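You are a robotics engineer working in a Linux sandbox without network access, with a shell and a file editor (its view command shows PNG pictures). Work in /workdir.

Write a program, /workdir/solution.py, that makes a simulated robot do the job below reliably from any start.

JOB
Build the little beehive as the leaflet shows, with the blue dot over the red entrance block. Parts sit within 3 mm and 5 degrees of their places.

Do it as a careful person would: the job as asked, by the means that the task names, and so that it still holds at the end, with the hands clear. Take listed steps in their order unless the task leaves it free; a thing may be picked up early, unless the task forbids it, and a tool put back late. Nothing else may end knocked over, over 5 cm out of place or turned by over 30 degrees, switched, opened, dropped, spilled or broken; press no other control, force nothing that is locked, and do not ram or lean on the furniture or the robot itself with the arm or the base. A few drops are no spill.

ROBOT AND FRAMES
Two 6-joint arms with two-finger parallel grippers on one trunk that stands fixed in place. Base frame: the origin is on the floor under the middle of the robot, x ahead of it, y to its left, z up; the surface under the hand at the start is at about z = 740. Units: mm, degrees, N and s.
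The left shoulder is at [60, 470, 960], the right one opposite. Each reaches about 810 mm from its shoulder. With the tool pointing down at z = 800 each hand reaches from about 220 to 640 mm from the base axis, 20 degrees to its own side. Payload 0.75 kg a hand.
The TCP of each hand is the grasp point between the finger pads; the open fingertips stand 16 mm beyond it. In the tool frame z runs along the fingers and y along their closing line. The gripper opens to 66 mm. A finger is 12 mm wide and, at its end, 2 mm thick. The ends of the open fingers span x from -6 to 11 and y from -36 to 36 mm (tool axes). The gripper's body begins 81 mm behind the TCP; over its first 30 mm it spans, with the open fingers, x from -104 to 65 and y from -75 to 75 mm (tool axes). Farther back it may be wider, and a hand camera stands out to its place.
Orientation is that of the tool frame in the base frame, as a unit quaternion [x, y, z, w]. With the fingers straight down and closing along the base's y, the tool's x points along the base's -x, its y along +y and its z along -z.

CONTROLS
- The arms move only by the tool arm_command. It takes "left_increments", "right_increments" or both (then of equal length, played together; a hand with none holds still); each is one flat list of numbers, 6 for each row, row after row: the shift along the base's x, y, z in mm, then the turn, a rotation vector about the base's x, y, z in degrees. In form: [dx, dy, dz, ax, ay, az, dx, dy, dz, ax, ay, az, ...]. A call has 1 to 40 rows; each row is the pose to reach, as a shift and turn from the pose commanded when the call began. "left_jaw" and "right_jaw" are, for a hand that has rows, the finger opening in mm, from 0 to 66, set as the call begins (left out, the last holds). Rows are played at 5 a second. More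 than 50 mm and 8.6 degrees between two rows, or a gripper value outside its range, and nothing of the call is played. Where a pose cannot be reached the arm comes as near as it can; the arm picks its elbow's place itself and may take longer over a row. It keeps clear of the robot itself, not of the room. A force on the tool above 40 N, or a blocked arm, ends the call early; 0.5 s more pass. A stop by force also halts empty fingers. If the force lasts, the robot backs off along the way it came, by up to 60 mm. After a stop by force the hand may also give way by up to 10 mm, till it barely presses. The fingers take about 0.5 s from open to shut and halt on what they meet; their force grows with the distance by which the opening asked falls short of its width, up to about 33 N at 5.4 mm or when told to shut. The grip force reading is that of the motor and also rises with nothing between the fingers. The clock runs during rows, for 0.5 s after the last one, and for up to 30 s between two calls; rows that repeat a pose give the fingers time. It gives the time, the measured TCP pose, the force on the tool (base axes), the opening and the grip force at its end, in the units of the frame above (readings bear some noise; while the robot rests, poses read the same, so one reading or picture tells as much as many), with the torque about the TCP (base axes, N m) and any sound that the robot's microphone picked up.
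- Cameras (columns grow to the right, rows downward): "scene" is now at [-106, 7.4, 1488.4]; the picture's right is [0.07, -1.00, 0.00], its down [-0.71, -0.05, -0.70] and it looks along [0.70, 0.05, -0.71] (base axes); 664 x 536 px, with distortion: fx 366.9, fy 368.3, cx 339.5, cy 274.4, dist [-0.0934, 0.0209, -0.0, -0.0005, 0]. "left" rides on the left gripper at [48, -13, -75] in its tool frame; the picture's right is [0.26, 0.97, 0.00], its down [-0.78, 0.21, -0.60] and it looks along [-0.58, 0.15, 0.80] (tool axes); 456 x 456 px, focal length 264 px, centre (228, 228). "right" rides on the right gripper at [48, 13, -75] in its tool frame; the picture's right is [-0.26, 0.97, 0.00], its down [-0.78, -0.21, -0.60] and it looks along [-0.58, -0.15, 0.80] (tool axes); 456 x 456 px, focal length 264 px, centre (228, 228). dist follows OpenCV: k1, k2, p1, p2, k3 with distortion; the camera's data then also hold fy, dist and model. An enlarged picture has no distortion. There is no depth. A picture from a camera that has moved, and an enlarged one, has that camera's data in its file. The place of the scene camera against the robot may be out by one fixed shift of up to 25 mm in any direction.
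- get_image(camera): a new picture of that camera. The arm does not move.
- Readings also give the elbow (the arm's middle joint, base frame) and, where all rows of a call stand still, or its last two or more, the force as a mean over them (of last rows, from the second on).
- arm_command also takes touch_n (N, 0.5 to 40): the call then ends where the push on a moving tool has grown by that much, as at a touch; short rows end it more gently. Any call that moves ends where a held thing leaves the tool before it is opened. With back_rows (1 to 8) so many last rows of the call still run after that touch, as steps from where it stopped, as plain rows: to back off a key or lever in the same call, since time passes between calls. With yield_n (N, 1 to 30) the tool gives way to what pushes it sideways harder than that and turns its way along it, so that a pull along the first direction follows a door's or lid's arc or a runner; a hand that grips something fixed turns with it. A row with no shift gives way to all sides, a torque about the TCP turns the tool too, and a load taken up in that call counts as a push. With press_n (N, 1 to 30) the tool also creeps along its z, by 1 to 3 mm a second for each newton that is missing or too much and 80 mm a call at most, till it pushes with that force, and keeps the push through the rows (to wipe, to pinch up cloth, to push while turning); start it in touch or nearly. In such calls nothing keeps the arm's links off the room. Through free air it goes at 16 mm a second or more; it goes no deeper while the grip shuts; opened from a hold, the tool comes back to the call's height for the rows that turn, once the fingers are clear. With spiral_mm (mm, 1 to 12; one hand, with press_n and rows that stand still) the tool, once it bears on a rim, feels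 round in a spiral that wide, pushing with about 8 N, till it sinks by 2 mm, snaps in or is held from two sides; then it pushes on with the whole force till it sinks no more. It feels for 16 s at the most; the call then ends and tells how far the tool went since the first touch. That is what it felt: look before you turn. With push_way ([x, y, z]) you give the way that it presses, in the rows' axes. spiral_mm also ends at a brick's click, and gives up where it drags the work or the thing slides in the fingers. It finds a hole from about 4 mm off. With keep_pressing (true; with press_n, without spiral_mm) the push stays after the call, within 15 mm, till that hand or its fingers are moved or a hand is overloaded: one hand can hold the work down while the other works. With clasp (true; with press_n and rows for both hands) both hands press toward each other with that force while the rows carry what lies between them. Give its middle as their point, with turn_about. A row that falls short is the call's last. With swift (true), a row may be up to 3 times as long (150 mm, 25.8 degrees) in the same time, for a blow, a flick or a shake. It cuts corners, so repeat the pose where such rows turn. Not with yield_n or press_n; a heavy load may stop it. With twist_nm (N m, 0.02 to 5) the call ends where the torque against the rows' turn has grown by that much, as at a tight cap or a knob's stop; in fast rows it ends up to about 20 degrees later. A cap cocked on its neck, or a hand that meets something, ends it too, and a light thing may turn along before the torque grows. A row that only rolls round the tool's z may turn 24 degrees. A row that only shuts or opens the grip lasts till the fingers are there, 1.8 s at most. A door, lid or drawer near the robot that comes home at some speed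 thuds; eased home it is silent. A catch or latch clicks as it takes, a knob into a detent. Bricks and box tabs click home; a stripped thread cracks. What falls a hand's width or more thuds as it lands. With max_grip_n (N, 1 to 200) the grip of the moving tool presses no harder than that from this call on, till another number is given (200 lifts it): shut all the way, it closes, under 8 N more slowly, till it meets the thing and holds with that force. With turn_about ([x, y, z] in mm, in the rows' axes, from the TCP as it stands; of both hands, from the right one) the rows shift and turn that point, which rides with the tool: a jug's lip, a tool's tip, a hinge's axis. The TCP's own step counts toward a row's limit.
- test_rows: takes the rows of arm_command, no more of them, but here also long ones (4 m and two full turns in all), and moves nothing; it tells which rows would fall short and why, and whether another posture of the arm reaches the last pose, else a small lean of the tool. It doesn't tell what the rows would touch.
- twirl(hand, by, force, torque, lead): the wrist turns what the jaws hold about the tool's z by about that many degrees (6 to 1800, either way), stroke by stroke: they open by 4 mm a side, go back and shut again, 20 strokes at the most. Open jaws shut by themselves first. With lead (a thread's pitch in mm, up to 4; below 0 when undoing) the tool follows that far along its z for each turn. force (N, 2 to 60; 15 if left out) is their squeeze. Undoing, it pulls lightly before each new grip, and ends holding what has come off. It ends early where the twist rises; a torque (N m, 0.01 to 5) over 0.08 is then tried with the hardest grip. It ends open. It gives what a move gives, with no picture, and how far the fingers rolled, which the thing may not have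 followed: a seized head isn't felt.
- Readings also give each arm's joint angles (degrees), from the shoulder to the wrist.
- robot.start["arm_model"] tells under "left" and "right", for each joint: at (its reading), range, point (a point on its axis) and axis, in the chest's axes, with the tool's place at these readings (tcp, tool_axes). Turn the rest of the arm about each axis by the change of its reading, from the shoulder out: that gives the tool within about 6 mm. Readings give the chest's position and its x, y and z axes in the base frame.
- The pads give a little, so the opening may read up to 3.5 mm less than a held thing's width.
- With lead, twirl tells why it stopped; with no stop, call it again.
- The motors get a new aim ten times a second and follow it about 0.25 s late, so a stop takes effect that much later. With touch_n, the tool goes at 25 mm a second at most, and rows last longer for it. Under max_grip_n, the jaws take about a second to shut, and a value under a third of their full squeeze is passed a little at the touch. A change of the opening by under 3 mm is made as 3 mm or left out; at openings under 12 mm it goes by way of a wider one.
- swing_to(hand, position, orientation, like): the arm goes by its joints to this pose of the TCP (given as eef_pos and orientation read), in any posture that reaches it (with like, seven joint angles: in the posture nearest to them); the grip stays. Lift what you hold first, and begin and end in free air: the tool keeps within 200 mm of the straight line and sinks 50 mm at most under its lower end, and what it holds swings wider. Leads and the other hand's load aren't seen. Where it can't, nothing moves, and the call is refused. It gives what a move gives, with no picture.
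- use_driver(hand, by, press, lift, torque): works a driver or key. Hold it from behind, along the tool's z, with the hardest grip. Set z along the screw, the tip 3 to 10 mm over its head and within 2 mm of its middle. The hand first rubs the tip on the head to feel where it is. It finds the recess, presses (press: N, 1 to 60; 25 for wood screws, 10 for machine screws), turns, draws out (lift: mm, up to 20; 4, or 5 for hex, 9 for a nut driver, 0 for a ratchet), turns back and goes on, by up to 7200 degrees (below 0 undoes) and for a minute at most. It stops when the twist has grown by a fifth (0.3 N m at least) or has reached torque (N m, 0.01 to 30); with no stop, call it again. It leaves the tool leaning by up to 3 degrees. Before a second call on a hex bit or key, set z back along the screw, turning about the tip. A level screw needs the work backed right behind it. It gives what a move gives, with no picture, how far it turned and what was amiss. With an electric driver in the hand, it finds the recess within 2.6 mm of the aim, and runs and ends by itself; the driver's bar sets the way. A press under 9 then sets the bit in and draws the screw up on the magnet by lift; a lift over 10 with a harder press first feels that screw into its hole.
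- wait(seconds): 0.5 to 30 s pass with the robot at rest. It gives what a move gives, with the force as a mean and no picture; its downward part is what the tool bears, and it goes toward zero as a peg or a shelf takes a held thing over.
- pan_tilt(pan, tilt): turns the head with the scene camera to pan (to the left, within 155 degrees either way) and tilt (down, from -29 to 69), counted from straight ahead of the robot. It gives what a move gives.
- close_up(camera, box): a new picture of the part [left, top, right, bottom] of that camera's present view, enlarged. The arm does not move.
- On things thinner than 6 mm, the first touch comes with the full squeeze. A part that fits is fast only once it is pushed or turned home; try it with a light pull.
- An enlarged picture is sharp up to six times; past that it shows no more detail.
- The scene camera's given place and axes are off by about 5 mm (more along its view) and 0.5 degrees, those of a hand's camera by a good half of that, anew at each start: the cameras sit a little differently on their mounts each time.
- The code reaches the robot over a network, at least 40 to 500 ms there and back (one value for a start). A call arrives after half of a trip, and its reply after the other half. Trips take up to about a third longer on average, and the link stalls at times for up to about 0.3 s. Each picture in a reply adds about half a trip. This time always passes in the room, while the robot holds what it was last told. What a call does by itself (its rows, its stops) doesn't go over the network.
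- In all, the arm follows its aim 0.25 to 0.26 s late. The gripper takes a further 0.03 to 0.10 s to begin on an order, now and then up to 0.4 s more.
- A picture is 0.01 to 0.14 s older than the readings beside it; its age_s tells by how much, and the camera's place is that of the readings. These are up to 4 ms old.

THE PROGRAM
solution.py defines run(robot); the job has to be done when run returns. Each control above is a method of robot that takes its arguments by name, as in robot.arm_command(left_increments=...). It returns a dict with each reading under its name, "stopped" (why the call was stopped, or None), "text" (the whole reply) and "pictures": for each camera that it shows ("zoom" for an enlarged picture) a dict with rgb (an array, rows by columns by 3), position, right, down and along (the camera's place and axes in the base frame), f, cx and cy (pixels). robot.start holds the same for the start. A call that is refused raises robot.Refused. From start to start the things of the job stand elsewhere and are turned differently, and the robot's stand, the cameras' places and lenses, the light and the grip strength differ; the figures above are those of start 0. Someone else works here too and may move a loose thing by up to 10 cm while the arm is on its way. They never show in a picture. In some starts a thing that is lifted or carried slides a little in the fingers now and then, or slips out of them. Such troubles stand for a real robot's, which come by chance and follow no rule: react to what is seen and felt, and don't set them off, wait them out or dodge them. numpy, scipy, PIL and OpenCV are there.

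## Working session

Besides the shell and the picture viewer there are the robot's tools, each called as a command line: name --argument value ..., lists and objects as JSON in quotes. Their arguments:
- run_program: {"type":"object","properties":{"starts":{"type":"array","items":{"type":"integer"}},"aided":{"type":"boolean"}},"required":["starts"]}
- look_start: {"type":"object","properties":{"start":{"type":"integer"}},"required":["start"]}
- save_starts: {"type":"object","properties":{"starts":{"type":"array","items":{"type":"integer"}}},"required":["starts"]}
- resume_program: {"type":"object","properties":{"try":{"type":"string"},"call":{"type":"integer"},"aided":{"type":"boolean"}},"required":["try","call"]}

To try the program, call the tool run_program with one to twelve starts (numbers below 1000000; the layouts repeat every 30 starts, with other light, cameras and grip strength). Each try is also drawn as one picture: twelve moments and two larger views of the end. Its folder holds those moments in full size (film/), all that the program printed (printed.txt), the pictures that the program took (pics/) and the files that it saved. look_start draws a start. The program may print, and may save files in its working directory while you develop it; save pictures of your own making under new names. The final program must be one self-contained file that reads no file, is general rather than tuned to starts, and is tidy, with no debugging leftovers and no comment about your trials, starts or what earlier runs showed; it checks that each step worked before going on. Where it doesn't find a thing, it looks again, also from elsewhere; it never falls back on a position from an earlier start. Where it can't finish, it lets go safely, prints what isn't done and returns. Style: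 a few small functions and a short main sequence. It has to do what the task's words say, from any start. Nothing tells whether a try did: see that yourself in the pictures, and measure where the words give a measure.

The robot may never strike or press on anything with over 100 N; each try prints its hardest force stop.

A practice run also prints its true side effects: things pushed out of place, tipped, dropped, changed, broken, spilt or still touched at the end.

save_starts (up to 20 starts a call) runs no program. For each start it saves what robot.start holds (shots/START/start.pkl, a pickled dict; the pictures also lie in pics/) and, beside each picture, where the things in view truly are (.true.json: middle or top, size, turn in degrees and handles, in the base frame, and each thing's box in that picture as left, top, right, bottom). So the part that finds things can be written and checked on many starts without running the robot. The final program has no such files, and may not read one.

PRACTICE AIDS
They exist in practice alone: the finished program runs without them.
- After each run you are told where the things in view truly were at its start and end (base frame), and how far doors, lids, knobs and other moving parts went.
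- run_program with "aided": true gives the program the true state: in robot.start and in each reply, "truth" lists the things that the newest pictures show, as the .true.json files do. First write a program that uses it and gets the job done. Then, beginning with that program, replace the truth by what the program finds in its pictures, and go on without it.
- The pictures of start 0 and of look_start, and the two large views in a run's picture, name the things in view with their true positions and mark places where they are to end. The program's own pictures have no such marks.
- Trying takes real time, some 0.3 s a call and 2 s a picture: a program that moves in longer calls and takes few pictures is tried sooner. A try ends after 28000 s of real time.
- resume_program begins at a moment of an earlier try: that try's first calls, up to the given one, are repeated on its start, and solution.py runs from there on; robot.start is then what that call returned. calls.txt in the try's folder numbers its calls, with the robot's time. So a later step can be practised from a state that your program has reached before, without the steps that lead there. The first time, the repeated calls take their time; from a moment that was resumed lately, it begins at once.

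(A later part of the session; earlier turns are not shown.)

View /workdir/start0/pics/000_scene.png

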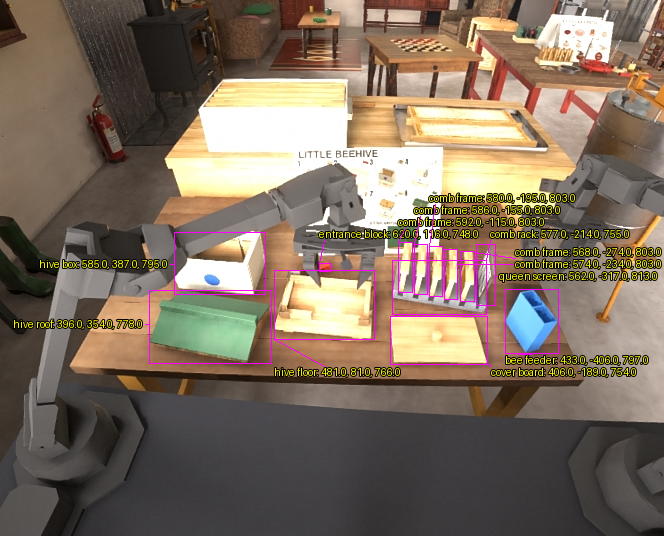

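```bash
cd /workdir; ls runs; ls runs/013_start36; cat ev.sh lg.sh why.py tplan.py dv.py; df -h . | tail -1
```

```text
002_start1
004_start0
005_start0
006_start12
006_start2
006_start5
007_start12
007_start2
007_start7
008_start2
008_start4
008_start9
009_start2
009_start4
009_start9
010_start4
010_start9
011_start13
011_start2
012_start0
012_start14
012_start15
012_start18
012_start2
012_start22
013_start31
013_start33
013_start35
013_start36
013_start37
013_start38
013_start40
013_start41
013_start42
013_start46
013_start47
013_start49
calls.txt
events.pkl
film
film.png
log.txt
pics
plays.pkl
printed.txt
rec.pkl
snaps.pkl
solution.py
#!/bin/bash
# ev.sh run : only the unusual events
for d in /workdir/runs/$1*; do echo "== $(basename $d) $(tail -1 $d/printed.txt)"; grep -E 'SINK \w+ False|SEATED \w+ False|! (fit_part|pick|place|hand_over|review|recover|survey|clearing_plan)|REFUSED|sound|heard|> find|stopped|left the|= track \w+ 0\.[0-3]' $d/log.txt | sed -E 's/ +/ /g; s/\[ /[/g; s/ \]/]/g' | cut -c1-${2:-200} | head -${3:-30}; done
#!/bin/bash
# lg.sh run from to [all]
f=$(ls -d /workdir/runs/*$1)/log.txt
if [ -z "$4" ]; then awk -v a=${2:-0} -v b=${3:-99999} '$1+0>=a && $1+0<=b' $f | grep -v -E 'NEWKEYS|\. [lr] 2 \[|> travel|< sink 1|settled' ; else awk -v a=$2 -v b=$3 '$1+0>=a && $1+0<=b' $f | grep -v NEWKEYS; fi | sed -E 's/ +/ /g; s/\[ /[/g; s/ \]/]/g' | cut -c1-260
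import sys; A=sys.argv[1:]; __name__='x'; exec(open('/workdir/tplan.py').read())
NAME={id(v):k for k,v in SHAPES.items()}
def worst(solids,obs):
    r=[(room([a],[b]),NAME[id(a[0])],NAME[id(b[0])]) for a in solids for b in obs]+[(headroom([a]),NAME[id(a[0])],'table') for a in solids]
    m=min(r); return f'{m[0]:.1f} {m[1]}/{m[2]}'
rig=fake_rig(int(A[0]))
for k,(parts,seat) in enumerate(leaflet_steps(rig)):
    part=parts.pop(0)
    if k==int(A[1]):
        obs=rig.around(part)
        for nm,T in (('take',part.pose),('leave',seat.pose())):
            if nm not in A[2:]: continue
            for arm in rig.arms:
                r=Reach(arm)
                for g in grasps(part):
                    P=stations(arm,part,T,g.local,lift_for(rig.world,part,T)); c=r.strain(*P)
                    if r.strain(P[0])<np.inf:
                        print(nm,arm.name[0],g.width,apply(g.local@PAD,(0,0,0)).round(),f'tilt {np.degrees(np.arcsin(g.local[2,0])):.0f} strain {c:.1f}',[round(float(r.strain(p)),1) for p in P],r.angles(P[0]).round(),'|',
                          worst([s for U in P for s in r.limbs(r.angles(U))+fingers_at(U,g.width+6)[2:]],obs),'|',worst([s for U in P for s in fingers_at(U,g.width+6)[:2]],obs))
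        break
    rig.world.put(part,seat.pose(),seat.on)
exec(open('dv.py').read())
def fake_rig(s):
    st=pickle.load(open(f'shots/{s}/start.pkl','rb')); rig=Rig.__new__(Rig); w=rig.world=World(); rb=type('R',(),dict(start=st))
    rig.arms=[Arm(rb,w,n) for n in ('left','right')]
    w.add('trunk',parent=rig.arms[0].base)
    rig.scene=Camera(rb,'scene',w.add('eye',campose(st['pictures']['scene'])))
    TR=truth(s); names=[n for n,T in TR]
    if 'block' not in names: TR.append(('block',move(205,180,740)@rz(80)))
    if 'leaflet' not in names: TR.append(('leaflet',move(790,dict(TR)['floor'][1,3]-40,740)@rz(-90)))
    B=[w.add(n,T,None,np.zeros(6)) for n,T in TR]; rig.things={b.name:b for b in B}
    rig.frames=sorted([b for b in B if b.name=='frame'],key=lambda b:-b.pose[1,3])
    rig.table=safe_ground(pickle.load(open('tables.pkl','rb'))[s],B)
    for f in rig.frames: w.put(f,f.pose,rig.things['rack'])
    for a in rig.arms:
        a.base.local=a.base.local@move(*RNG.normal(0,(4,4,2)))
        for k,b in zip(LINKS,a.links): b.local=b.local@pose(turn=np.multiply(k.axis,RNG.normal(0,k.error)))
    return rig
def gdesc(v):
    G=v.grasp.local; return f"{v.reach.arm.name[0]}{np.degrees(np.arcsin(G[2,0])):.0f}/{v.grasp.width:.0f}"+(f'j{v.jaw-v.grasp.width:.0f}' if v.jaw-v.grasp.width<11 else '')
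if __name__=='__main__':
  for s in eval(sys.argv[1]):
    rig=fake_rig(s); out=[]; t=time.time()
    for n,(parts,seat) in enumerate(leaflet_steps(rig)):
        seats=[seat] if parts[0].name=='box' else [seat,seat._replace(local=seat.local@rz(180))]; part=parts[0]
        for k in range(3 if len(sys.argv)<3 or n in eval(sys.argv[2]) else 0):
            try: o,p=handiest(rig,parts,seats)
            except Trouble: out.append(part.name+' ***'); break
            out.append(f"{o.name[:2]} {p.cost:.1f} {gdesc(p.take)}"+('>'+gdesc(p.leave) if p.meeting is not None else ''))
            if any(x is p.leave.seat for x in seats): part=o; break
            out[-1]+=f' STOP{p.leave.seat.pose()[:2,3].round()}'; rig.world.put(o,p.leave.seat.pose(),p.leave.seat.on)
        rig.world.put(part,seat.pose(),seat.on); parts.remove(part)
    print(s,round(time.time()-t),'|'.join(out),flush=True)
import pickle,json,time,sys,os,glob
os.environ['OMP_NUM_THREADS']='1'; os.environ['OPENBLAS_NUM_THREADS']='1'
from PIL import Image
for f in sorted(glob.glob('/workdir/src/?_*.py')): exec(compile(open(f).read(),f,'exec'))
np.set_printoptions(precision=2,suppress=True,linewidth=170)
def campose(p):
    T=np.eye(4); T[:3,:3]=Rotation.from_matrix(np.array([p['right'],p['down'],p['along']]).T).as_matrix(); T[:3,3]=p['position']; return T
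def truth(s):
    th={}
    for c in ['scene','left','right']:
        for t in json.load(open(f'/workdir/shots/{s%30}/pics/000_{c}.true.json'))['things']: th[(t['name'],tuple(t['centre']))]=t
    out=[]
    for t in th.values():
        n=t['name'].split()[-1]; sh=SHAPES[n]; T=move(*t['centre'])@rz(t['yaw'])@move(*-sh.middle); T[2,3]=t['foot_top_z'][0]
        if n=='screen': T=T@move(-4.3,0,0)@ry(4)
        out.append((n,T))
    return out
def overlay(view,edges,k=1):
    im=cv2.resize(view.rgb,None,fx=k,fy=k,interpolation=cv2.INTER_CUBIC).copy()
    for e in edges:
        if e.view is not view: continue
        off,clear=e.measure(3); sup=clear*np.exp(-.5*(off/np.hypot(.9,.45*e.scale))**2)
        for p,a,s in zip((e.pixels()+.5)*k-.5,e.across,sup):
            t=np.array([-a[1],a[0]])*1.5*k
            cv2.line(im,tuple(((p-t)*16).astype(int).tolist()),tuple(((p+t)*16).astype(int).tolist()),(0,255,255) if s>.4 else (255,0,255),1,cv2.LINE_AA,4)
    return im
def sheet(ims,n,out='/workdir/pics/a.png'):
    w=max(i.shape[1] for i in ims);h=max(i.shape[0] for i in ims)
    im=np.zeros((h*((len(ims)+n-1)//n),w*n,3),np.uint8)
    for k,i in enumerate(ims): im[h*(k//n):h*(k//n)+i.shape[0],w*(k%n):w*(k%n)+i.shape[1]]=i
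    Image.fromarray(im).save(out)
def undist(p):
    K=np.array([[p['f'],0,p['cx']-.5],[0,p['fy'],p['cy']-.5],[0,0,1]]); N=K.copy(); N[1,1]=p['f']
    return dict(p,rgb=cv2.undistort(p['rgb'],K,np.array(p['dist']),None,N))
def pics_of(run):
    run=glob.glob('/workdir/runs/*'+run)[0]; rec=pickle.load(open(run+'/rec.pkl','rb')); fs=sorted((f for f in glob.glob(run+'/pics/*.png') if '/000_' not in f),key=lambda f:int(os.path.basename(f).split('_')[0])); out={}; n=0
    for name,kw,r in rec[1:]:
        if not isinstance(r,dict): continue
        n+=1
        if r.get('pictures') and fs: out[n]=dict(list(r['pictures'].values())[0],file=fs.pop(0),camera=kw['camera'],n=n,truth=r.get('truth'))
    return out
def load(p): return dict(p,rgb=np.array(Image.open(p['file']).convert('RGB')))
/dev/vda        252G  3.5G   78G   5% /
```

```bash
cd /workdir; tail -42 runs/013_start36/log.txt | sed -E 's/ +/ /g; s/\[ /[/g; s/ \]/]/g' | cut -c1-260 | grep -v END | head -40; grep -n "> pick" runs/013_start36/log.txt | cut -c1-200
```

```text
 554 1421 ! recover SystemError('drop')
 554 1421 ! fit_part SystemError('drop')
 554 1421 Traceback (most recent call last):
 File "solution.py", line 1638, in run
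 try: _run(r)
 ~~~~^^^
 File "solution.py", line 1505, in run
 fit_part(rig, parts, seat)
 ~~~~~~~~^^^^^^^^^^^^^^^^^^
 File "solution.py", line 1564, in w
 try: r = fn(*a, **k)
 ~~^^^^^^^^^
 File "solution.py", line 1478, in fit_part
 prepare(rig)
 ~~~~~~~^^^^^
 File "solution.py", line 1564, in w
 try: r = fn(*a, **k)
 ~~^^^^^^^^^
 File "solution.py", line 1443, in recover
 withdraw(rig, arm)
 ~~~~~~~~^^^^^^^^^^
 File "solution.py", line 1659, in withdraw
 _log('DROP', lost.name, 'from', _p(T), _true(lost)); raise SystemError('drop')
 ^^^^^^^^^^^^^^^^^^^^^^^^^
SystemError: drop

 554 1421 left errors [0.3 -0.1 -0.2 -0.6 -4.6 -0.4] base [-9.9 10.9 -0.1 0.1 0.2 -0.] sag [0.6, 0.09, -1.4, -0.34, 0.84, 0.5] fric [0.29, 0.63, 0.37, 0.11, 0.03, 0.35]
 554 1421 right errors [0.3 -0.2 0.2 -0.1 -0.5 -1.5] base [11.2 8.7 -0.3 0. 0.1 -0.] sag [-0.26, 0.2, -1.27, 0.25, 0.43, -0.04] fric [0.32, 0.7, 0.52, 0.06, 0.06, 0.26]
100:  34   148  > pick block V(left 1.8 G(15,[21.  0. 13.],tilt -30,side 0))
152:  70   216  > pick box V(left 0.1 G(7.2,[  4.  -61.4  95. ],tilt 10,side 0))
197:  99   265  > pick screen V(right 3.1 G(5,[  0. -45. 112.],tilt 60,side 0))
286: 165   415  > pick feeder V(right 0.4 G(4,[ -6.   0. 106.],tilt 20,side 0))
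358: 218   539  > pick feeder V(left 0.3 G(4,[  0.   0. 104.],tilt 10,side 0))
428: 267   684  > pick feeder V(left 0.4 G(4,[  0.   0. 104.],tilt 0,side 0))
498: 316   807  > pick frame V(right 1.0 G(20,[  0. -47.  83.],tilt 40,side 0))
581: 374   955  > pick frame V(right 0.6 G(8,[ 0.  0. 97.],tilt 40,side 0))
648: 420  1075  > pick frame V(right 0.9 G(20,[  0. -47.  83.],tilt 30,side 0))
725: 474  1208  > pick frame V(right 0.9 G(20,[  0. -47.  83.],tilt 30,side 0))
809: 533  1346  > pick frame V(right 1.1 G(20,[  0. -47.  83.],tilt 30,side 0))
```

```bash
cd /workdir; for r in runs/012_* runs/013_*; do echo $r; grep -h "> pick frame\|> hand_over frame" $r/log.txt | sed -E 's/ +/ /g; s/\[ /[/g; s/ \]/]/g' | grep pick | awk '{print $1,$2,$6,$7,$8,$9,$10,$11}' | tr '\n' ';'; echo; done | cut -c1-420
```

```text
runs/012_start0
201 476 V(right 1.0 G(20,[0. -47. 83.],tilt 40,side;251 613 V(right 1.0 G(20,[0. -47. 83.],tilt 20,side;308 766 V(right 0.8 G(20,[0. -47. 83.],tilt 30,side;359 908 V(right 0.7 G(20,[0. -47. 83.],tilt 20,side;416 1062 V(right 0.7 G(20,[0. -47. 83.],tilt 20,side;
runs/012_start14
230 474 V(right 1.0 G(20,[0. -47. 83.],tilt 40,side;
runs/012_start15
277 629 V(right 1.0 G(20,[0. -47. 83.],tilt 40,side;338 760 V(right 0.5 G(8,[0. 0. 97.],tilt 40,side;377 854 V(right 0.8 G(20,[0. -47. 83.],tilt 30,side;430 973 V(right 0.6 G(8,[0. 0. 97.],tilt 40,side;475 1075 V(right 0.7 G(20,[0. -47. 83.],tilt 20,side;
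runs/012_start18
367 826 V(right 0.9 G(20,[0. -47. 83.],tilt 40,side;421 952 V(right 0.3 G(8,[0. 0. 97.],tilt 30,side;440 1017 V(right 0.3 G(8,[0. 0. 97.],tilt 30,side;455 1058 V(right 0.3 G(8,[0. 0. 97.],tilt 30,side;472 1101 V(right 0.3 G(8,[0. 0. 97.],tilt 30,side;487 1142 V(right 0.3 G(8,[0. 0. 97.],tilt 30,side;502 1184 V(right 0.3 G(8,[0. 0. 97.],tilt 30,side;
runs/012_start2
251 644 V(left 2.2 G(8,[0. 0. 99.5],tilt 30,side;293 750 V(left 2.3 G(8,[0. 0. 97.],tilt 40,side;331 857 V(right 1.0 G(20,[0. -47. 83.],tilt 30,side;389 1003 V(right 0.8 G(20,[0. -47. 83.],tilt 30,side;445 1142 V(right 0.8 G(20,[0. -47. 83.],tilt 30,side;
runs/012_start22

runs/013_start31
258 608 V(right 1.2 G(20,[0. -47. 83.],tilt 40,side;309 748 V(right 0.1 G(8,[0. 0. 97.],tilt 10,side;350 852 V(right 0.8 G(8,[0. 0. 97.],tilt 30,side;386 945 V(right 0.4 G(8,[0. 0. 97.],tilt 20,side;425 1028 V(right 0.3 G(8,[0. 0. 97.],tilt 20,side;
runs/013_start33
243 540 V(right 1.3 G(20,[0. -47. 83.],tilt 50,side;299 687 V(right 1.3 G(20,[0. -47. 83.],tilt 50,side;354 818 V(right 0.8 G(20,[0. -47. 83.],tilt 30,side;409 960 V(right 0.9 G(20,[0. -47. 83.],tilt 30,side;460 1099 V(right 1.0 G(20,[0. -47. 83.],tilt 30,side;
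runs/013_start35
219 561 V(right 1.1 G(8,[0. 0. 99.5],tilt 30,side;256 653 V(right 1.4 G(20,[0. -47. 83.],tilt 50,side;312 783 V(right 0.8 G(8,[0. 0. 97.],tilt 40,side;351 881 V(right 0.7 G(20,[0. -47. 83.],tilt 20,side;402 1009 V(right 0.8 G(20,[0. -47. 83.],tilt 20,side;
runs/013_start36
316 807 V(right 1.0 G(20,[0. -47. 83.],tilt 40,side;374 955 V(right 0.6 G(8,[0. 0. 97.],tilt 40,side;420 1075 V(right 0.9 G(20,[0. -47. 83.],tilt 30,side;474 1208 V(right 0.9 G(20,[0. -47. 83.],tilt 30,side;533 1346 V(right 1.1 G(20,[0. -47. 83.],tilt 30,side;
runs/013_start37
223 552 V(right 0.9 G(20,[0. -47. 83.],tilt 40,side;281 695 V(right 0.8 G(20,[0. -47. 83.],tilt 30,side;332 843 V(right 0.9 G(20,[0. -47. 83.],tilt 30,side;383 986 V(right 0.8 G(20,[0. -47. 83.],tilt 20,side;441 1139 V(right 0.9 G(20,[0. -47. 83.],tilt 20,side;
runs/013_start38
255 580 V(right 2.0 G(20,[0. -47. 83.],tilt 40,side;313 746 V(right 1.3 G(20,[0. -47. 83.],tilt 30,side;370 908 V(right 1.0 G(20,[0. -47. 83.],tilt 20,side;438 1070 V(right 2.0 G(20,[0. -47. 83.],tilt 30,side;500 1225 V(right 4.2 G(20,[0. -47. 83.],tilt 30,side;
runs/013_start40
238 582 V(right 0.7 G(8,[0. 0. 97.],tilt 20,side;277 669 V(right 0.8 G(20,[0. -47. 83.],tilt 30,side;332 793 V(right 0.2 G(8,[0. 0. 97.],tilt 20,side;368 889 V(right 0.7 G(20,[0. -47. 83.],tilt 20,side;415 1002 V(right 0.5 G(8,[0. 0. 97.],tilt 30,side;
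runs/013_start41
257 685 V(left 1.0 G(8,[0. 0. 97.],tilt 20,side;302 801 V(left 1.0 G(8,[0. 0. 97.],tilt 40,side;345 922 V(right 0.8 G(20,[0. -47. 83.],tilt 30,side;400 1052 V(right 0.8 G(20,[0. -47. 83.],tilt 30,side;456 1191 V(right 0.8 G(20,[0. -47. 83.],tilt 30,side;
runs/013_start42
202 406 V(right 1.1 G(20,[0. -47. 83.],tilt 40,side;254 552 V(right 0.5 G(8,[0. 0. 97.],tilt 30,side;290 640 V(right 0.7 G(20,[0. -47. 83.],tilt 20,side;346 756 V(right 0.8 G(8,[0. 0. 97.],tilt 40,side;385 849 V(right 0.8 G(20,[0. -47. 83.],tilt 20,side;
runs/013_start46
185 498 V(right 1.5 G(8,[0. 0. 99.5],tilt 30,side;218 592 V(right 0.3 G(8,[0. 0. 97.],tilt 20,side;257 702 V(right 0.5 G(8,[0. 0. 97.],tilt 20,side;
runs/013_start47
196 409 V(right 2.2 G(20,[0. -47. 83.],tilt 50,side;253 560 V(right 0.9 G(20,[0. -47. 83.],tilt 20,side;307 694 V(right 1.2 G(20,[0. -47. 83.],tilt 20,side;364 834 V(right 2.3 G(20,[0. -47. 83.],tilt 20,side;421 972 V(right 0.2 G(8,[0. 0. 97.],tilt -10,side;455 1046 V(right 0.8 G(20,[0. -47. 83.],tilt 20,side;
runs/013_start49
```

```bash
cd /workdir; ./lg.sh 013_start36 533 554 all | head -50; echo; ./lg.sh 012_start14 230 245 all | head -30
```

```text
 533 1346 > choose_plan frame
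 533 1346 < choose_plan P(3.7 V(right 1.1 G(20,[0. -47. 83.],tilt 30,side 0)) [290. 0. 948.] [0. 0. 0.] V(left 0.4 G(8,[0. 0. 97.],tilt 30,side 0)) [424.8 146. 785.8] [0.1 -0.1 26.5]) cpu 7.5
 533 1346 > pick frame V(right 1.1 G(20,[0. -47. 83.],tilt 30,side 0))
 533 1346 > close_on right frame G(20,[0. -47. 83.],tilt 30,side 0) 38.00
 533 1346 > travel right
 534 1372 . r 40 [16.2 -113.4 -79.6 -4.4 -98.2 115.7] at [454.8, -115.7, 879.3] F [10.2, 7.6, -1.5] op 66.1 0.0 
 535 1381 . r 40 [18. -87.5 1.8 -55.4 -39.5 143.2] at [472.6, -202.4, 885.2] F [9.2, 5.6, -2.1] op 66.1 0.0 
 536 1383 . r 3 [0.1 -1.5 0.7 -2.5 -1. 4.] at [472.9, -203.3, 886.1] F [7.0, 5.6, -2.8] op 66.1 0.1 
 537 1384 . r 3 [2.6 -1. -3.4 0.1 0.4 -0.7] {'right_jaw': 38.0} at [473.2, -202.9, 886.5] F [3.5, 3.2, -0.9] op 38.0 0.0 
 539 1384 = track rack 0.76 [0.82, 0.69] [557.7 -122.6 739.9] [-0.3 -0.1 -83.6] d [0.1 0. 0. -0. -0. -0.1] TRUE d=[-9.8 -11.4 0.1] yaw -84.0 tilt 0 z [740.0, 770.0]
 539 1384 = track frame 0.77 [0.82, 0.63] [565.5 -182.8 752.1] [0.6 -0.4 -83.6] d [0.3 1.1 0. 0.5 -0.2 -0.1] TRUE d=[-10.9 -10.5 -0.1] yaw -84.0 tilt 0 z [752.0, 854.0]
 540 1388 . r 8 [20. 1.4 -29. -0.3 -0.7 -0.3] at [488.4, -202.9, 859.8] F [-6.7, -5.1, 2.5] op 38.0 0.1 
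 540 1388 settled [-0.61, 1.39, -0.21, -0.23, -0.12, -0.15] q [38.3 23.9 102.3 -31.9 32.2 -122.1]
 542 1388 = track rack 0.79 [0.84, 0.71] [557.7 -122.6 739.9] [-0.3 -0.1 -83.5] d [-0. -0. -0. -0. -0. 0.] TRUE d=[-9.8 -11.4 0.1] yaw -84.0 tilt 0 z [740.0, 770.0]
 542 1388 = track frame 0.76 [0.79, 0.68] [565.2 -182.8 752.1] [0.4 -0.4 -83.6] d [0. -0.1 0. -0. -0. -0.] TRUE d=[-10.8 -10.5 -0.1] yaw -84.0 tilt 0 z [752.0, 854.0]
 543 1392 . r 6 [11.7 2.2 -18.8 0.2 0.1 0.] at [501.5, -200.5, 840.4] F [-6.8, -4.4, 2.3] op 38.0 0.1 
 544 1394 . r 2 [-7.7 1.8 6.8 0.3 0.1 0.1] at [499.4, -200.6, 840.7] F [7.7, 5.6, -4.6] op 38.0 0.0 
 545 1395 . r 2 [2.4 2. -2.8 -0.3 -0.3 0.5] at [500.6, -199.5, 841.5] F [4.9, 4.0, -0.6] op 38.0 0.0 
 546 1396 . r 2 [-0.4 -7.7 -3.6 -0.8 0.6 -0.3] at [497.5, -202.2, 838.7] F [1.2, 2.1, -1.5] op 38.0 0.1 
 547 1398 . r 2 [6.2 4.9 7.1 1.2 -1.1 -0.5] at [499.0, -200.5, 840.1] F [-2.9, -1.7, -3.3] op 38.0 0.0 
 547 1398 settled [-1.37, -0.01, 0.3, 0.09, -0.07, 0.1] q [37.6 27.6 100.5 -32.7 30. -121.4]
 548 1399 . r 3 [-4.6 0.3 -3.6 -0.4 0.5 0.5] {'right_jaw': 0.0} at [499.2, -200.5, 840.1] F [3.2, 2.0, -0.1] op 19.1 21.9 
 549 1402 . r 10 [2.1 1.6 50.6 0.7 -0.9 0.1] at [499.3, -200.3, 874.6] F [-3.9, -2.8, -0.2] op 0.0 17.4 stopped in row 7 (right hand): the held thing left the tool; the commanded pose is now the measured one
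 549 1402 ! pick Trouble('the right arm was stopped: stopped in row 7 (right hand): the held thing left the tool; the commanded pose is now the measured one')
 549 1402 SEATED frame False [20.9 356.5 1.3 0.7 -0.4 69.9] TRUE d=[-11. -10.5 -34.7] yaw -84.0 tilt 0 z [752.0, 854.0]
 549 1402 > recover
 549 1402 > travel left
 550 1409 . l 33 [-92.3 362.9 159. 30.4 -21. -112.2] at [289.0, 517.8, 1089.0] F [0.3, -0.8, -3.8] op 26.1 0.0 
 550 1409 > travel right
 551 1418 . r 40 [-177.4 -317.5 193.3 49.6 4.3 -158.4] at [326.8, -511.8, 1074.3] F [5.6, -0.4, 1.3] op 0.0 17.1 
 552 1421 . r 8 [-40.2 -6.3 16. 4.2 1.4 -18.] at [287.1, -519.8, 1091.9] F [6.1, -0.4, 4.5] op 0.0 17.3 
 554 1421 DROP frame from [565.5 -182.9 786.7] [0.4 -0.5 -83.6] TRUE d=[-27. -11.5 -34.7] yaw -84.0 tilt 0 z [752.0, 854.0]
 554 1421 ! recover SystemError('drop')
 554 1421 ! fit_part SystemError('drop')
 554 1421 Traceback (most recent call last):
 554 1421 left errors [0.3 -0.1 -0.2 -0.6 -4.6 -0.4] base [-9.9 10.9 -0.1 0.1 0.2 -0.] sag [0.6, 0.09, -1.4, -0.34, 0.84, 0.5] fric [0.29, 0.63, 0.37, 0.11, 0.03, 0.35]
 554 1421 right errors [0.3 -0.2 0.2 -0.1 -0.5 -1.5] base [11.2 8.7 -0.3 0. 0.1 -0.] sag [-0.26, 0.2, -1.27, 0.25, 0.43, -0.04] fric [0.32, 0.7, 0.52, 0.06, 0.06, 0.26]
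 554 1421 END roof [393.5 474.3 739.8] [-0. -0.1 106.7] rel [-141.1 -308.5 -0.6] [-0. -0.1 -99.6]
 554 1421 END feeder [337.3 101.6 763.7] [0.1 -0.3 26.3] rel [74.1 0.9 23.4] [0.1 -0.3 -179.9]
 554 1421 END leaflet [815.9 88.4 740.] [-0. 0. -83.1] rel [-349.2 224.4 -0.5] [-0. -0. 70.7]
 554 1421 END box [403.3 135.3 779.9] [-0.1 0.1 -153.5] rel [-0. -0.2 39.6] [-0.1 0.1 0.2]
 554 1421 END rack [557.7 -122.6 739.9] [-0.3 -0.1 -83.5] rel [-24.4 299.5 -0.4] [-0.3 -0.1 70.2]
 554 1421 END floor [403.4 135.2 740.3] [-0. 0. -153.8] rel [-0. 0. 0.] [-0. 0. -0.]
 554 1421 END board [365.4 -144.5 739.9] [-0. 0. 82.6] rel [157.7 234. -0.3] [0. 0. -123.6]
 554 1421 END block [378.4 186.4 763.3] [0.5 0. -153.8] rel [-0.3 -57. 23.] [0.5 0. -0.1]
 554 1421 END screen [357.8 112.8 764.] [-0.1 0.5 26.5] rel [50.7 -0.1 23.7] [-0.1 0.5 -179.7]
 554 1421 END frame [474.7 169.8 786.2] [-0. -0.2 26.4] rel [-79.3 0.5 45.8] [-0.1 -0.1 -179.8]
 554 1421 END frame [375.1 121.6 785.9] [-0.1 -0.1 26.5] rel [31.4 -0.4 45.6] [-0.1 -0.1 -179.8]
 554 1421 END frame [449.5 158.2 786.1] [-0.1 0. 26.5] rel [-51.5 -0.2 45.7] [-0.1 0.1 -179.8]
 554 1421 END frame [401.4 132. 786.] [-0.9 -0.4 27.] rel [3.2 1.9 45.7] [-0.9 -0.4 -179.2]

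 230 474 > choose_plan frame
 230 474 < choose_plan P(5.4 V(right 1.0 G(20,[0. -47. 83.],tilt 40,side 0)) [290. 0. 948.] [0. 0. 0.] V(left 2.1 G(8,[0. 0. 99.5],tilt 30,side 0)) [403. 196.6 785.9] [-0.1 -0.1 85.3]) cpu 9.0
 230 474 > pick frame V(right 1.0 G(20,[0. -47. 83.],tilt 40,side 0))
 230 474 > close_on right frame G(20,[0. -47. 83.],tilt 40,side 0) 38.00
 230 474 > travel right
 231 494 . r 40 [-4.3 -76.4 -5.9 -40.7 -46.5 139.9] at [373.9, -53.5, 928.0] F [5.9, 11.3, -0.2] op 16.1 0.0 
 232 502 . r 37 [-11.8 -44.6 -59.9 -69.9 -19.2 109.1] at [363.2, -98.8, 882.4] F [1.2, 1.1, 3.3] op 16.1 0.0 
 233 503 . r 3 [3.3 0.5 6.9 0.7 -0.3 -0.2] {'right_jaw': 38.0} at [361.9, -99.8, 881.0] F [-2.6, -5.6, -0.8] op 37.9 0.0 
 235 503 = track rack 0.64 [0.63, 0.65] [474.6 -193.3 740.] [0.1 -0. -87.6] d [-0. -0.1 -0. -0. -0. 0.] TRUE d=[-14.6 -3.7 0.] yaw -88.0 tilt 0 z [740.0, 770.0]
 235 503 = track frame 0.80 [0.85, 0.65] [471.1 -93.2 752.] [0.4 0.1 -87.7] d [-0.1 0.5 -0.1 0.3 0.1 -0.] TRUE d=[-14.8 -4.7 0.] yaw -88.0 tilt 0 z [752.0, 854.0]
 236 506 . r 8 [21.7 0.2 -29.9 -0.6 -0.1 -0.6] at [380.2, -98.0, 853.8] F [-4.8, -7.0, 2.6] op 37.9 0.0 
 236 506 settled [-1.63, -0.63, 0.29, -0.17, -0.31, 0.27] q [62. 25.9 104.7 -55.3 41. -77.1]
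 238 506 = track rack 0.64 [0.65, 0.63] [474.6 -193.3 740.] [0.1 -0. -87.6] d [-0. -0. 0. -0. 0. 0.] TRUE d=[-14.6 -3.7 0.] yaw -88.0 tilt 0 z [740.0, 770.0]
 238 506 = track frame 0.75 [0.82, 0.62] [471. -93.2 752.] [0.4 0.1 -87.8] d [-0.1 -0. -0. -0. 0. -0.1] TRUE d=[-14.7 -4.7 -0.] yaw -88.0 tilt 0 z [752.0, 854.0]
 239 509 . r 6 [15.4 0.4 -15.6 0.1 -0.3 0.1] at [396.0, -98.3, 839.2] F [-3.9, -6.3, 2.3] op 37.9 0.1 
 239 509 settled [0.8, 0.49, -0.35, 0.13, 0.18, -0.07] q [60.1 28.7 103.5 -58. 38.8 -75.7]
 240 511 . r 3 [-3. 0.4 3.1 -0. -0.1 0.5] {'right_jaw': 0.0} at [396.3, -98.3, 839.3] F [-1.0, -1.1, 0.6] op 18.7 32.8 
 241 513 . r 10 [1. 1.6 48. 0.5 -0.4 0.] at [396.1, -97.4, 874.3] F [0.8, 1.2, 0.7] op 0.0 25.7 stopped in row 8 (right hand): the held thing left the tool; the commanded pose is now the measured one
 241 513 ! pick Trouble('the right arm was stopped: stopped in row 8 (right hand): the held thing left the tool; the commanded pose is now the measured one')
 241 513 SEATED frame False [282.6 90.9 0.8 -0. -0.2 7.1] TRUE d=[-14.3 -5.4 -34.5] yaw -88.0 tilt 0 z [752.0, 854.0]
 241 513 > recover
 241 513 > travel left
 242 521 . l 36 [-145.5 341.7 83.2 22. -77.3 -103.9] at [286.2, 517.4, 1092.8] F [5.9, 0.8, 3.9] op 66.0 0.0 
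 242 521 > travel right
 243 530 . r 40 [-68.7 -411.2 193.2 56.3 5.2 -148.4] at [331.2, -504.6, 1072.4] F [7.7, 0.9, 2.6] op 0.0 25.3 
 244 532 . r 9 [-43.8 -15. 18.3 7. 0.3 -20.1] at [287.2, -520.3, 1092.0] F [6.1, -0.8, 2.1] op 0.0 25.7 
 244 532 > review
 245 532 > find frame
```

```bash
cd /workdir; ./lg.sh 013_start46 257 280 all | head -40; echo; grep -n "left the\|sound\|heard" runs/012_start15/log.txt | cut -c1-300
```

```text
 257 702 > choose_plan frame
 257 702 < choose_plan P(1.7 V(right 0.5 G(8,[0. 0. 97.],tilt 20,side 0)) - V(right 1.2 G(8,[0. 0. 97.],tilt 20,side 0)) [472.9 7.7 785.8] [0. -0. 2.3]) cpu 6.9
 257 702 > pick frame V(right 0.5 G(8,[0. 0. 97.],tilt 20,side 0))
 257 702 > close_on right frame G(8,[0. 0. 97.],tilt 20,side 0) 26.00
 257 702 > travel right
 258 724 . r 40 [58. -105.1 -8.3 -24.3 -49.6 143.1] at [441.8, -120.0, 937.6] F [10.1, 8.0, -0.7] op 15.9 0.1 
 259 732 . r 37 [19.1 -95.2 -33.1 -45.1 -28.6 127.8] at [461.0, -216.0, 909.0] F [8.3, 6.1, -1.3] op 15.9 0.1 
 260 734 . r 3 [0.4 2.8 -3.5 -0. 0.3 -0.1] {'right_jaw': 26.0} at [462.2, -215.3, 909.2] F [0.7, 1.0, 0.6] op 25.9 0.1 
 262 734 = track rack 0.73 [0.67, 0.77] [497.8 -229. 739.9] [-0.3 -0. -70.5] d [-0. -0.3 -0.1 -0. -0. -0.] TRUE d=[-7.9 -1.1 0.1] yaw -71.0 tilt 0 z [740.0, 770.0]
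 262 734 = track frame 0.85 [0.88, 0.8] [491.3 -210.5 752.] [0.1 -0.2 -70.5] d [0.1 0. -0. -0. -0. -0.1] TRUE d=[-7.2 -0.6 0.] yaw -71.0 tilt 0 z [752.0, 854.0]
 263 739 . r 8 [12.2 2.4 -34.6 -0.8 0.6 0.5] at [470.6, -212.7, 875.7] F [-6.3, -4.5, 1.1] op 25.9 0.1 
 263 739 settled [-0.24, -0.23, 2.46, -0.03, 0.12, -0.37] q [34.5 20.5 101.2 -9.3 38.7 -157.8]
 265 739 = track rack 0.74 [0.69, 0.77] [497.9 -229. 739.9] [-0.3 -0.1 -70.5] d [0. 0. -0. -0. -0. 0.] TRUE d=[-7.9 -1.1 0.1] yaw -71.0 tilt 0 z [740.0, 770.0]
 265 739 = track frame 0.84 [0.87, 0.8] [491.3 -210.5 752.] [0. -0.1 -70.5] d [-0. -0. 0. -0. 0. -0.] TRUE d=[-7.2 -0.6 0.] yaw -71.0 tilt 0 z [752.0, 854.0]
 266 743 . r 5 [7. 2.4 -18.8 0.3 0.2 -0.8] at [476.0, -210.3, 857.0] F [-6.9, -4.8, 2.1] op 25.9 0.0 
 267 744 . r 2 [-0.6 -1.1 4.1 -0. -0.5 0.7] at [477.7, -210.0, 858.0] F [2.6, 2.5, -0.2] op 25.9 0.1 
 267 744 settled [0.87, -0.38, -0.27, -0.02, 0.17, -0.02] q [34.2 23.4 100.4 -9.5 36.6 -157.3]
 268 746 . r 3 [-1. 2.2 0.3 0.1 -0. -0.] {'right_jaw': 0.0} at [477.8, -210.1, 858.0] F [1.3, 1.7, -0.2] op 6.7 32.4 
 269 749 . r 10 [1.8 1. 49.5 0.5 -1. 0.1] at [477.0, -210.0, 898.4] F [-0.6, 0.3, -4.7] op 6.7 33.4 
 269 749 > place frame V(right 1.2 G(8,[0. 0. 97.],tilt 20,side 0))
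 269 749 > viewpoint left
 269 749 > travel left
 270 752 . l 7 [38.7 12.7 16. -1.5 -1.8 20.] at [464.8, 136.8, 967.3] F [9.0, -4.2, -1.8] op 65.5 0.0 
 270 752 > travel right
 271 762 . r 40 [-2.6 93.9 135.2 48.5 31.4 -125.9] at [481.4, -116.8, 1041.8] F [-7.2, -6.4, -4.3] op 6.7 32.6 
 272 768 . r 40 [-35.1 99.5 4.9 32.3 58.6 -137.4] at [452.3, -43.0, 1088.1] F [8.3, 8.2, 5.7] op 0.0 25.9 stopped in row 26 (right hand): the held thing left the tool; the commanded pose is now the measured one
 272 768 ! travel Trouble('the right arm was stopped: stopped in row 26 (right hand): the held thing left the tool; the commanded pose is now the measured one')
 272 768 ! place Trouble('the right arm was stopped: stopped in row 26 (right hand): the held thing left the tool; the commanded pose is now the measured one')
 272 768 SEATED frame False [0.4 -40.9 200.8 1.2 -20.2 28.9] TRUE d=[19.1 39.2 -200.6] yaw 2.0 tilt 0 z [786.0, 888.0]
 272 768 > recover
 272 768 > travel left
 273 777 . l 39 [-181.4 382.2 113.8 36.3 -61.3 -119.7] at [287.5, 515.8, 1088.4] F [5.8, -1.3, 4.1] op 65.5 0.1 
 273 777 > travel right
 274 783 . r 26 [-165.7 -476.1 -4.1 -28.6 -4.8 55.6] at [286.5, -519.5, 1096.6] F [6.0, 0.0, 4.0] op 0.0 25.5 
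 276 783 DROP frame from [491.3 -27.2 989.7] [-4. -19.7 32.2] TRUE d=[-25.9 42.2 -178.6] yaw 28.0 tilt 69 z [789.0, 929.0]
 276 783 ! recover SystemError('drop')
 276 783 ! fit_part SystemError('drop')
 276 783 Traceback (most recent call last):
 276 783 left errors [0.4 0.3 -0.4 -1.1 0.2 -1.1] base [6. 1.7 0.7 -0. -0. 0.] sag [0.85, 0.7, -2.31, -0.25, 1.7, 0.26] fric [0.36, 0.68, 0.27, 0.1, 0.08, 0.26]
 276 783 right errors [-0.2 -0.4 0.1 0.9 0.5 -2.3] base [9.8 -0.5 -0.3 0.1 0.2 0.] sag [0.05, -0.15, -0.06, -0.07, -0.75, 0.3] fric [0.25, 0.71, 0.49, 0.06, 0.05, 0.28]

878: 588  1339    . l 40 [  83.9  -93.5  229.3    6.3  -25.2 -121. ]  at [295.9, 477.9, 971.2] F [1.0, -0.2, 1.2] op 0.0 25.2 stopped in row 10 (left hand): the held thing left the tool; the commanded pose is now the measured one heard=thud
879: 588  1339    NEWKEYS {'heard': 'thud', 'stopped in row 10 (left hand)': 'the held thing left the tool; the commanded pose is now the measured one'}
880: 588  1339    ! travel Trouble('the left arm was stopped: stopped in row 10 (left hand): the held thing left the tool; the commanded pose is now the measured one')
881: 588  1339   ! place Trouble('the left arm was stopped: stopped in row 10 (left hand): the held thing left the tool; the commanded pose is now the measured one')
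```

```bash
cd /workdir; ./lg.sh 013_start36 176 218 all | grep -v "track floor\|travel" | cut -c1-230 | head -70
```

```text
 176 457 . r 2 [-0.3 1. 3.4 0.5 -0.2 0.1] at [531.7, -381.8, 855.1] F [5.2, 2.6, 0.4] op 22.0 0.0 
 177 458 . r 2 [-0.3 1.3 -0.1 -0.3 -0.1 0.5] at [529.5, -382.6, 853.0] F [7.6, 2.6, -0.6] op 22.0 0.1 
 178 460 . r 2 [3.1 3.5 3.4 0.1 -0.6 0.3] at [529.5, -382.1, 853.2] F [-3.8, -1.9, -2.1] op 22.0 0.1 
 179 461 . r 2 [1.2 -3.6 0. 0.5 -0.1 -0.7] at [530.9, -381.1, 853.1] F [3.3, 2.0, -1.8] op 22.0 0.0 
 179 461 settled [-1.4, -0.21, 0.6, 0.25, -0.2, -0.05] q [18.8 32.8 84.8 -21.9 65.5 -75.6]
 180 463 . r 3 [-2.2 1.9 -2. -0.1 0.2 0.4] {'right_jaw': 0.0} at [530.9, -381.1, 853.1] F [4.4, 1.3, 0.2] op 3.2 21.8 
 181 465 . r 6 [1.6 1.1 28.6 0.4 -0.7 0.2] at [528.5, -382.2, 872.3] F [-0.2, 0.0, -5.6] op 3.2 22.0 
 181 465 > place feeder V(right 1.3 G(4,[-6. 0. 106.],tilt 20,side 0))
 181 465 > viewpoint left
 182 476 . l 40 [14.7 86.4 49.6 12.7 98.7 122.5] at [367.7, 212.8, 990.6] F [-0.4, 0.2, 2.0] op 23.2 0.1 
 183 479 . l 12 [21.1 22.2 27.9 -2.3 25.6 16.1] at [389.1, 233.0, 1017.6] F [0.7, -0.5, 2.7] op 23.2 0.0 
 184 480 . l 3 [0. -1.8 5.3 -0.1 -1.5 -0.3] {'left_jaw': 66.0} at [389.5, 233.0, 1017.1] F [-1.2, 1.0, -2.8] op 65.5 0.1 
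 185 488 . r 35 [-213. 450. 137.6 1.3 -10.1 99.6] at [320.8, 73.7, 1022.1] F [-2.1, -3.2, 0.7] op 3.2 21.9 
 185 488 > insert right
 185 488 > look_at_seat right 2.00
 188 488 = track feeder 0.73 [0.64, 0.72, 0.78] [337.6 103.2 911.8] [-6.7 6.9 -153.9] d [0.2 -1.2 0.6 -0.4 -0.1 -0.2] TRUE d=[-8.4 -10.2 -0.] yaw -154.0 tilt 9 z [904.0, 1032.0]
 188 488 settled [0.63, -1.02, 0.41, -0.01, -0.21, 0.47] q [68.7 35.6 48.5 -13.8 72.3 -133.6]
 189 494 . r 6 [-1.8 2.9 -15.6 -1.6 0. 1.2] at [320.3, 73.6, 1005.7] F [-2.7, -4.2, 0.1] op 3.2 22.6 
 189 494 > look_at_seat right 1.00
 192 494 = track feeder 0.66 [0.61, 0.66, 0.66] [336.6 100.6 895.5] [-5.5 6.1 -152.9] d [-0.2 0.1 0.5 -0. 0.1 0.1] TRUE d=[-8.7 -9.9 0.] yaw -153.0 tilt 8 z [889.0, 1015.0]
 193 498 . r 2 [1.4 2.4 2.9 0.7 0. -0.9] at [321.2, 73.9, 1003.6] F [-4.9, -15.8, -5.7] op 3.2 21.7 
 194 500 . r 2 [-0.3 0.8 0.3 0. 0.1 0.2] at [321.9, 74.9, 1004.7] F [-5.9, -16.5, -5.8] op 3.2 22.2 
 194 500 settled [0.27, 0.2, -0.26, -0.05, -0.02, -0.21] q [68.7 37.2 48.7 -14. 72.2 -134.]
 195 502 . r 5 [0.7 2.1 -9.3 -0.5 0.4 -0.3] at [321.6, 77.1, 996.5] F [-4.0, -11.0, -2.2] op 3.2 22.1 
 196 504 . r 8 [3.6 0.6 -14.4 -1.4 0.3 0.2] at [324.0, 77.8, 981.1] F [-5.3, -11.9, -2.7] op 3.2 22.4 
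 197 506 . r 6 [-4.2 4.5 -11.1 -0.7 0.2 0.3] at [324.7, 79.8, 968.8] F [-5.9, -16.5, -4.7] op 3.2 22.1 
 198 509 . r 8 [3. 2.2 -16.9 -1.6 0.9 -0.] at [324.8, 82.2, 953.9] F [-7.1, -17.2, -4.3] op 3.2 22.0 
 199 511 . r 8 [-0.8 3.4 -14.8 -1.3 0.2 0.3] at [326.8, 85.7, 939.3] F [-5.9, -13.1, -1.6] op 3.2 22.1 
 200 514 . r 8 [0.9 2.4 -14.6 -0.6 0.4 -0.5] at [327.2, 87.8, 927.1] F [-2.3, -6.6, 0.9] op 3.2 21.6 
 200 514 SINK feeder False [0. 0.] from [-0.4 0.2 130.8 -5.2 5.9 0.2] to [-1.8 -1.6 52. -1.5 1.4 -0.1]
 201 515 . r 3 [-1.5 -3.9 18.4 0.7 -0.5 0.5] at [326.5, 85.5, 928.5] F [6.3, 15.0, -0.8] op 3.2 22.5 
 201 515 > look_at_seat right 1.00
 204 515 = track feeder 0.58 [0.79, 0.5, 0.27] [334.1 98.4 817.] [-1. -1.1 -153.2] d [4.6 0.3 -0.1 0.1 -2.3 0.1] TRUE d=[-7.5 -9. 0.] yaw -154.0 tilt 2 z [816.0, 932.0]
 205 522 . r 8 [1.5 3.7 -34.5 -1.5 -0.8 -0.7] at [328.1, 88.7, 910.1] F [3.1, 5.7, 2.9] op 3.2 22.0 
 206 524 . r 8 [0.3 0.6 -18.4 -0.1 0. 0.] at [327.7, 89.1, 894.2] F [1.0, -0.3, 2.8] op 3.2 21.8 
 207 527 . r 8 [3. -1.1 -15.9 0. -0. -0.3] at [327.8, 89.4, 878.4] F [-2.3, -4.0, 1.9] op 3.2 22.0 
 208 528 . r 3 [0. 0.1 -4.5 -0.2 -0.1 0.6] at [328.3, 89.8, 877.9] F [-3.9, -8.0, 3.5] op 3.2 22.1 
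 208 528 SINK feeder False [0. 0.] from [5. 1.3 53.3 -0.9 -1.2 0.] to [-0.6 -0. 2.7 -0. -0. -0.1]
 209 530 . r 3 [-2.4 5.3 29.3 2. -0.4 0.2] at [326.5, 89.1, 881.6] F [1.1, 2.8, -4.6] op 3.2 22.2 
 210 532 . r 5 [2.1 -6.3 -29.3 -1.8 0.5 -0.8] at [329.0, 89.1, 877.9] F [4.3, 11.3, 7.0] op 3.2 22.6 
 210 532 SINK feeder False [0.8 0.8] from [2.1 -0.6 6.4 -0.2 -0.4 -0.] to [-1.7 0.5 2.7 -0.2 0.4 -0.]
 211 533 . r 3 [-2.5 5.2 15.1 0.6 -0.1 0.8] at [327.5, 87.8, 880.4] F [-5.2, -14.6, -2.1] op 3.2 21.7 
 212 535 . r 4 [1.5 1.4 -9.8 0.2 -0.2 -0.5] at [328.5, 90.0, 876.7] F [-4.6, -13.6, 1.8] op 3.2 22.1 
 212 535 SINK feeder True [-0.8 -0.8] from [1.3 1.6 5.2 0.1 -0.2 -0.1] to [-1.1 -0.5 1.5 -0.2 0.1 -0.1]
 212 535 < insert cpu 6.1
 212 535 > let_go right 16.00
 213 537 . r 3 [2.3 -2.9 7.3 0.4 -0. -0.1] {'right_jaw': 16.0} at [329.2, 91.4, 876.0] F [5.9, 16.1, 1.4] op 16.2 0.3 
 214 539 . r 9 [-20.1 -8.7 49.4 0.7 0. -0.2] at [311.7, 82.4, 921.2] F [6.9, 18.0, 0.1] op 16.2 0.0 
 217 539 = track feeder 0.76 [0.75, 0.77, 0.49] [340.8 104.7 763.8] [-0.1 -0.2 -153.] d [-3.1 0.3 -0.2 0.1 0.1 0.1] TRUE d=[-9.1 -10.7 0.2] yaw -153.0 tilt 0 z [764.0, 878.0]
 217 539 < place cpu 13.1
 217 539 SEATED feeder False [-4.5 -1. 0. 0. -0.3 0.1] TRUE d=[-9.1 -10.7 0.2] yaw -153.0 tilt 0 z [764.0, 878.0]
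 217 539 > review
 218 539 > choose_plan feeder
 218 539 < choose_plan P(0.8 V(left 0.3 G(4,[0. 0. 104.],tilt 10,side 0)) - V(left 0.5 G(4,[0. 0. 104.],tilt 10,side 0)) [337.5 101.8 763.7] [0.1 -0.1 26.8]) cpu 17.9
 218 539 > pick feeder V(left 0.3 G(4,[0. 0. 104.],tilt 10,side 0))
```

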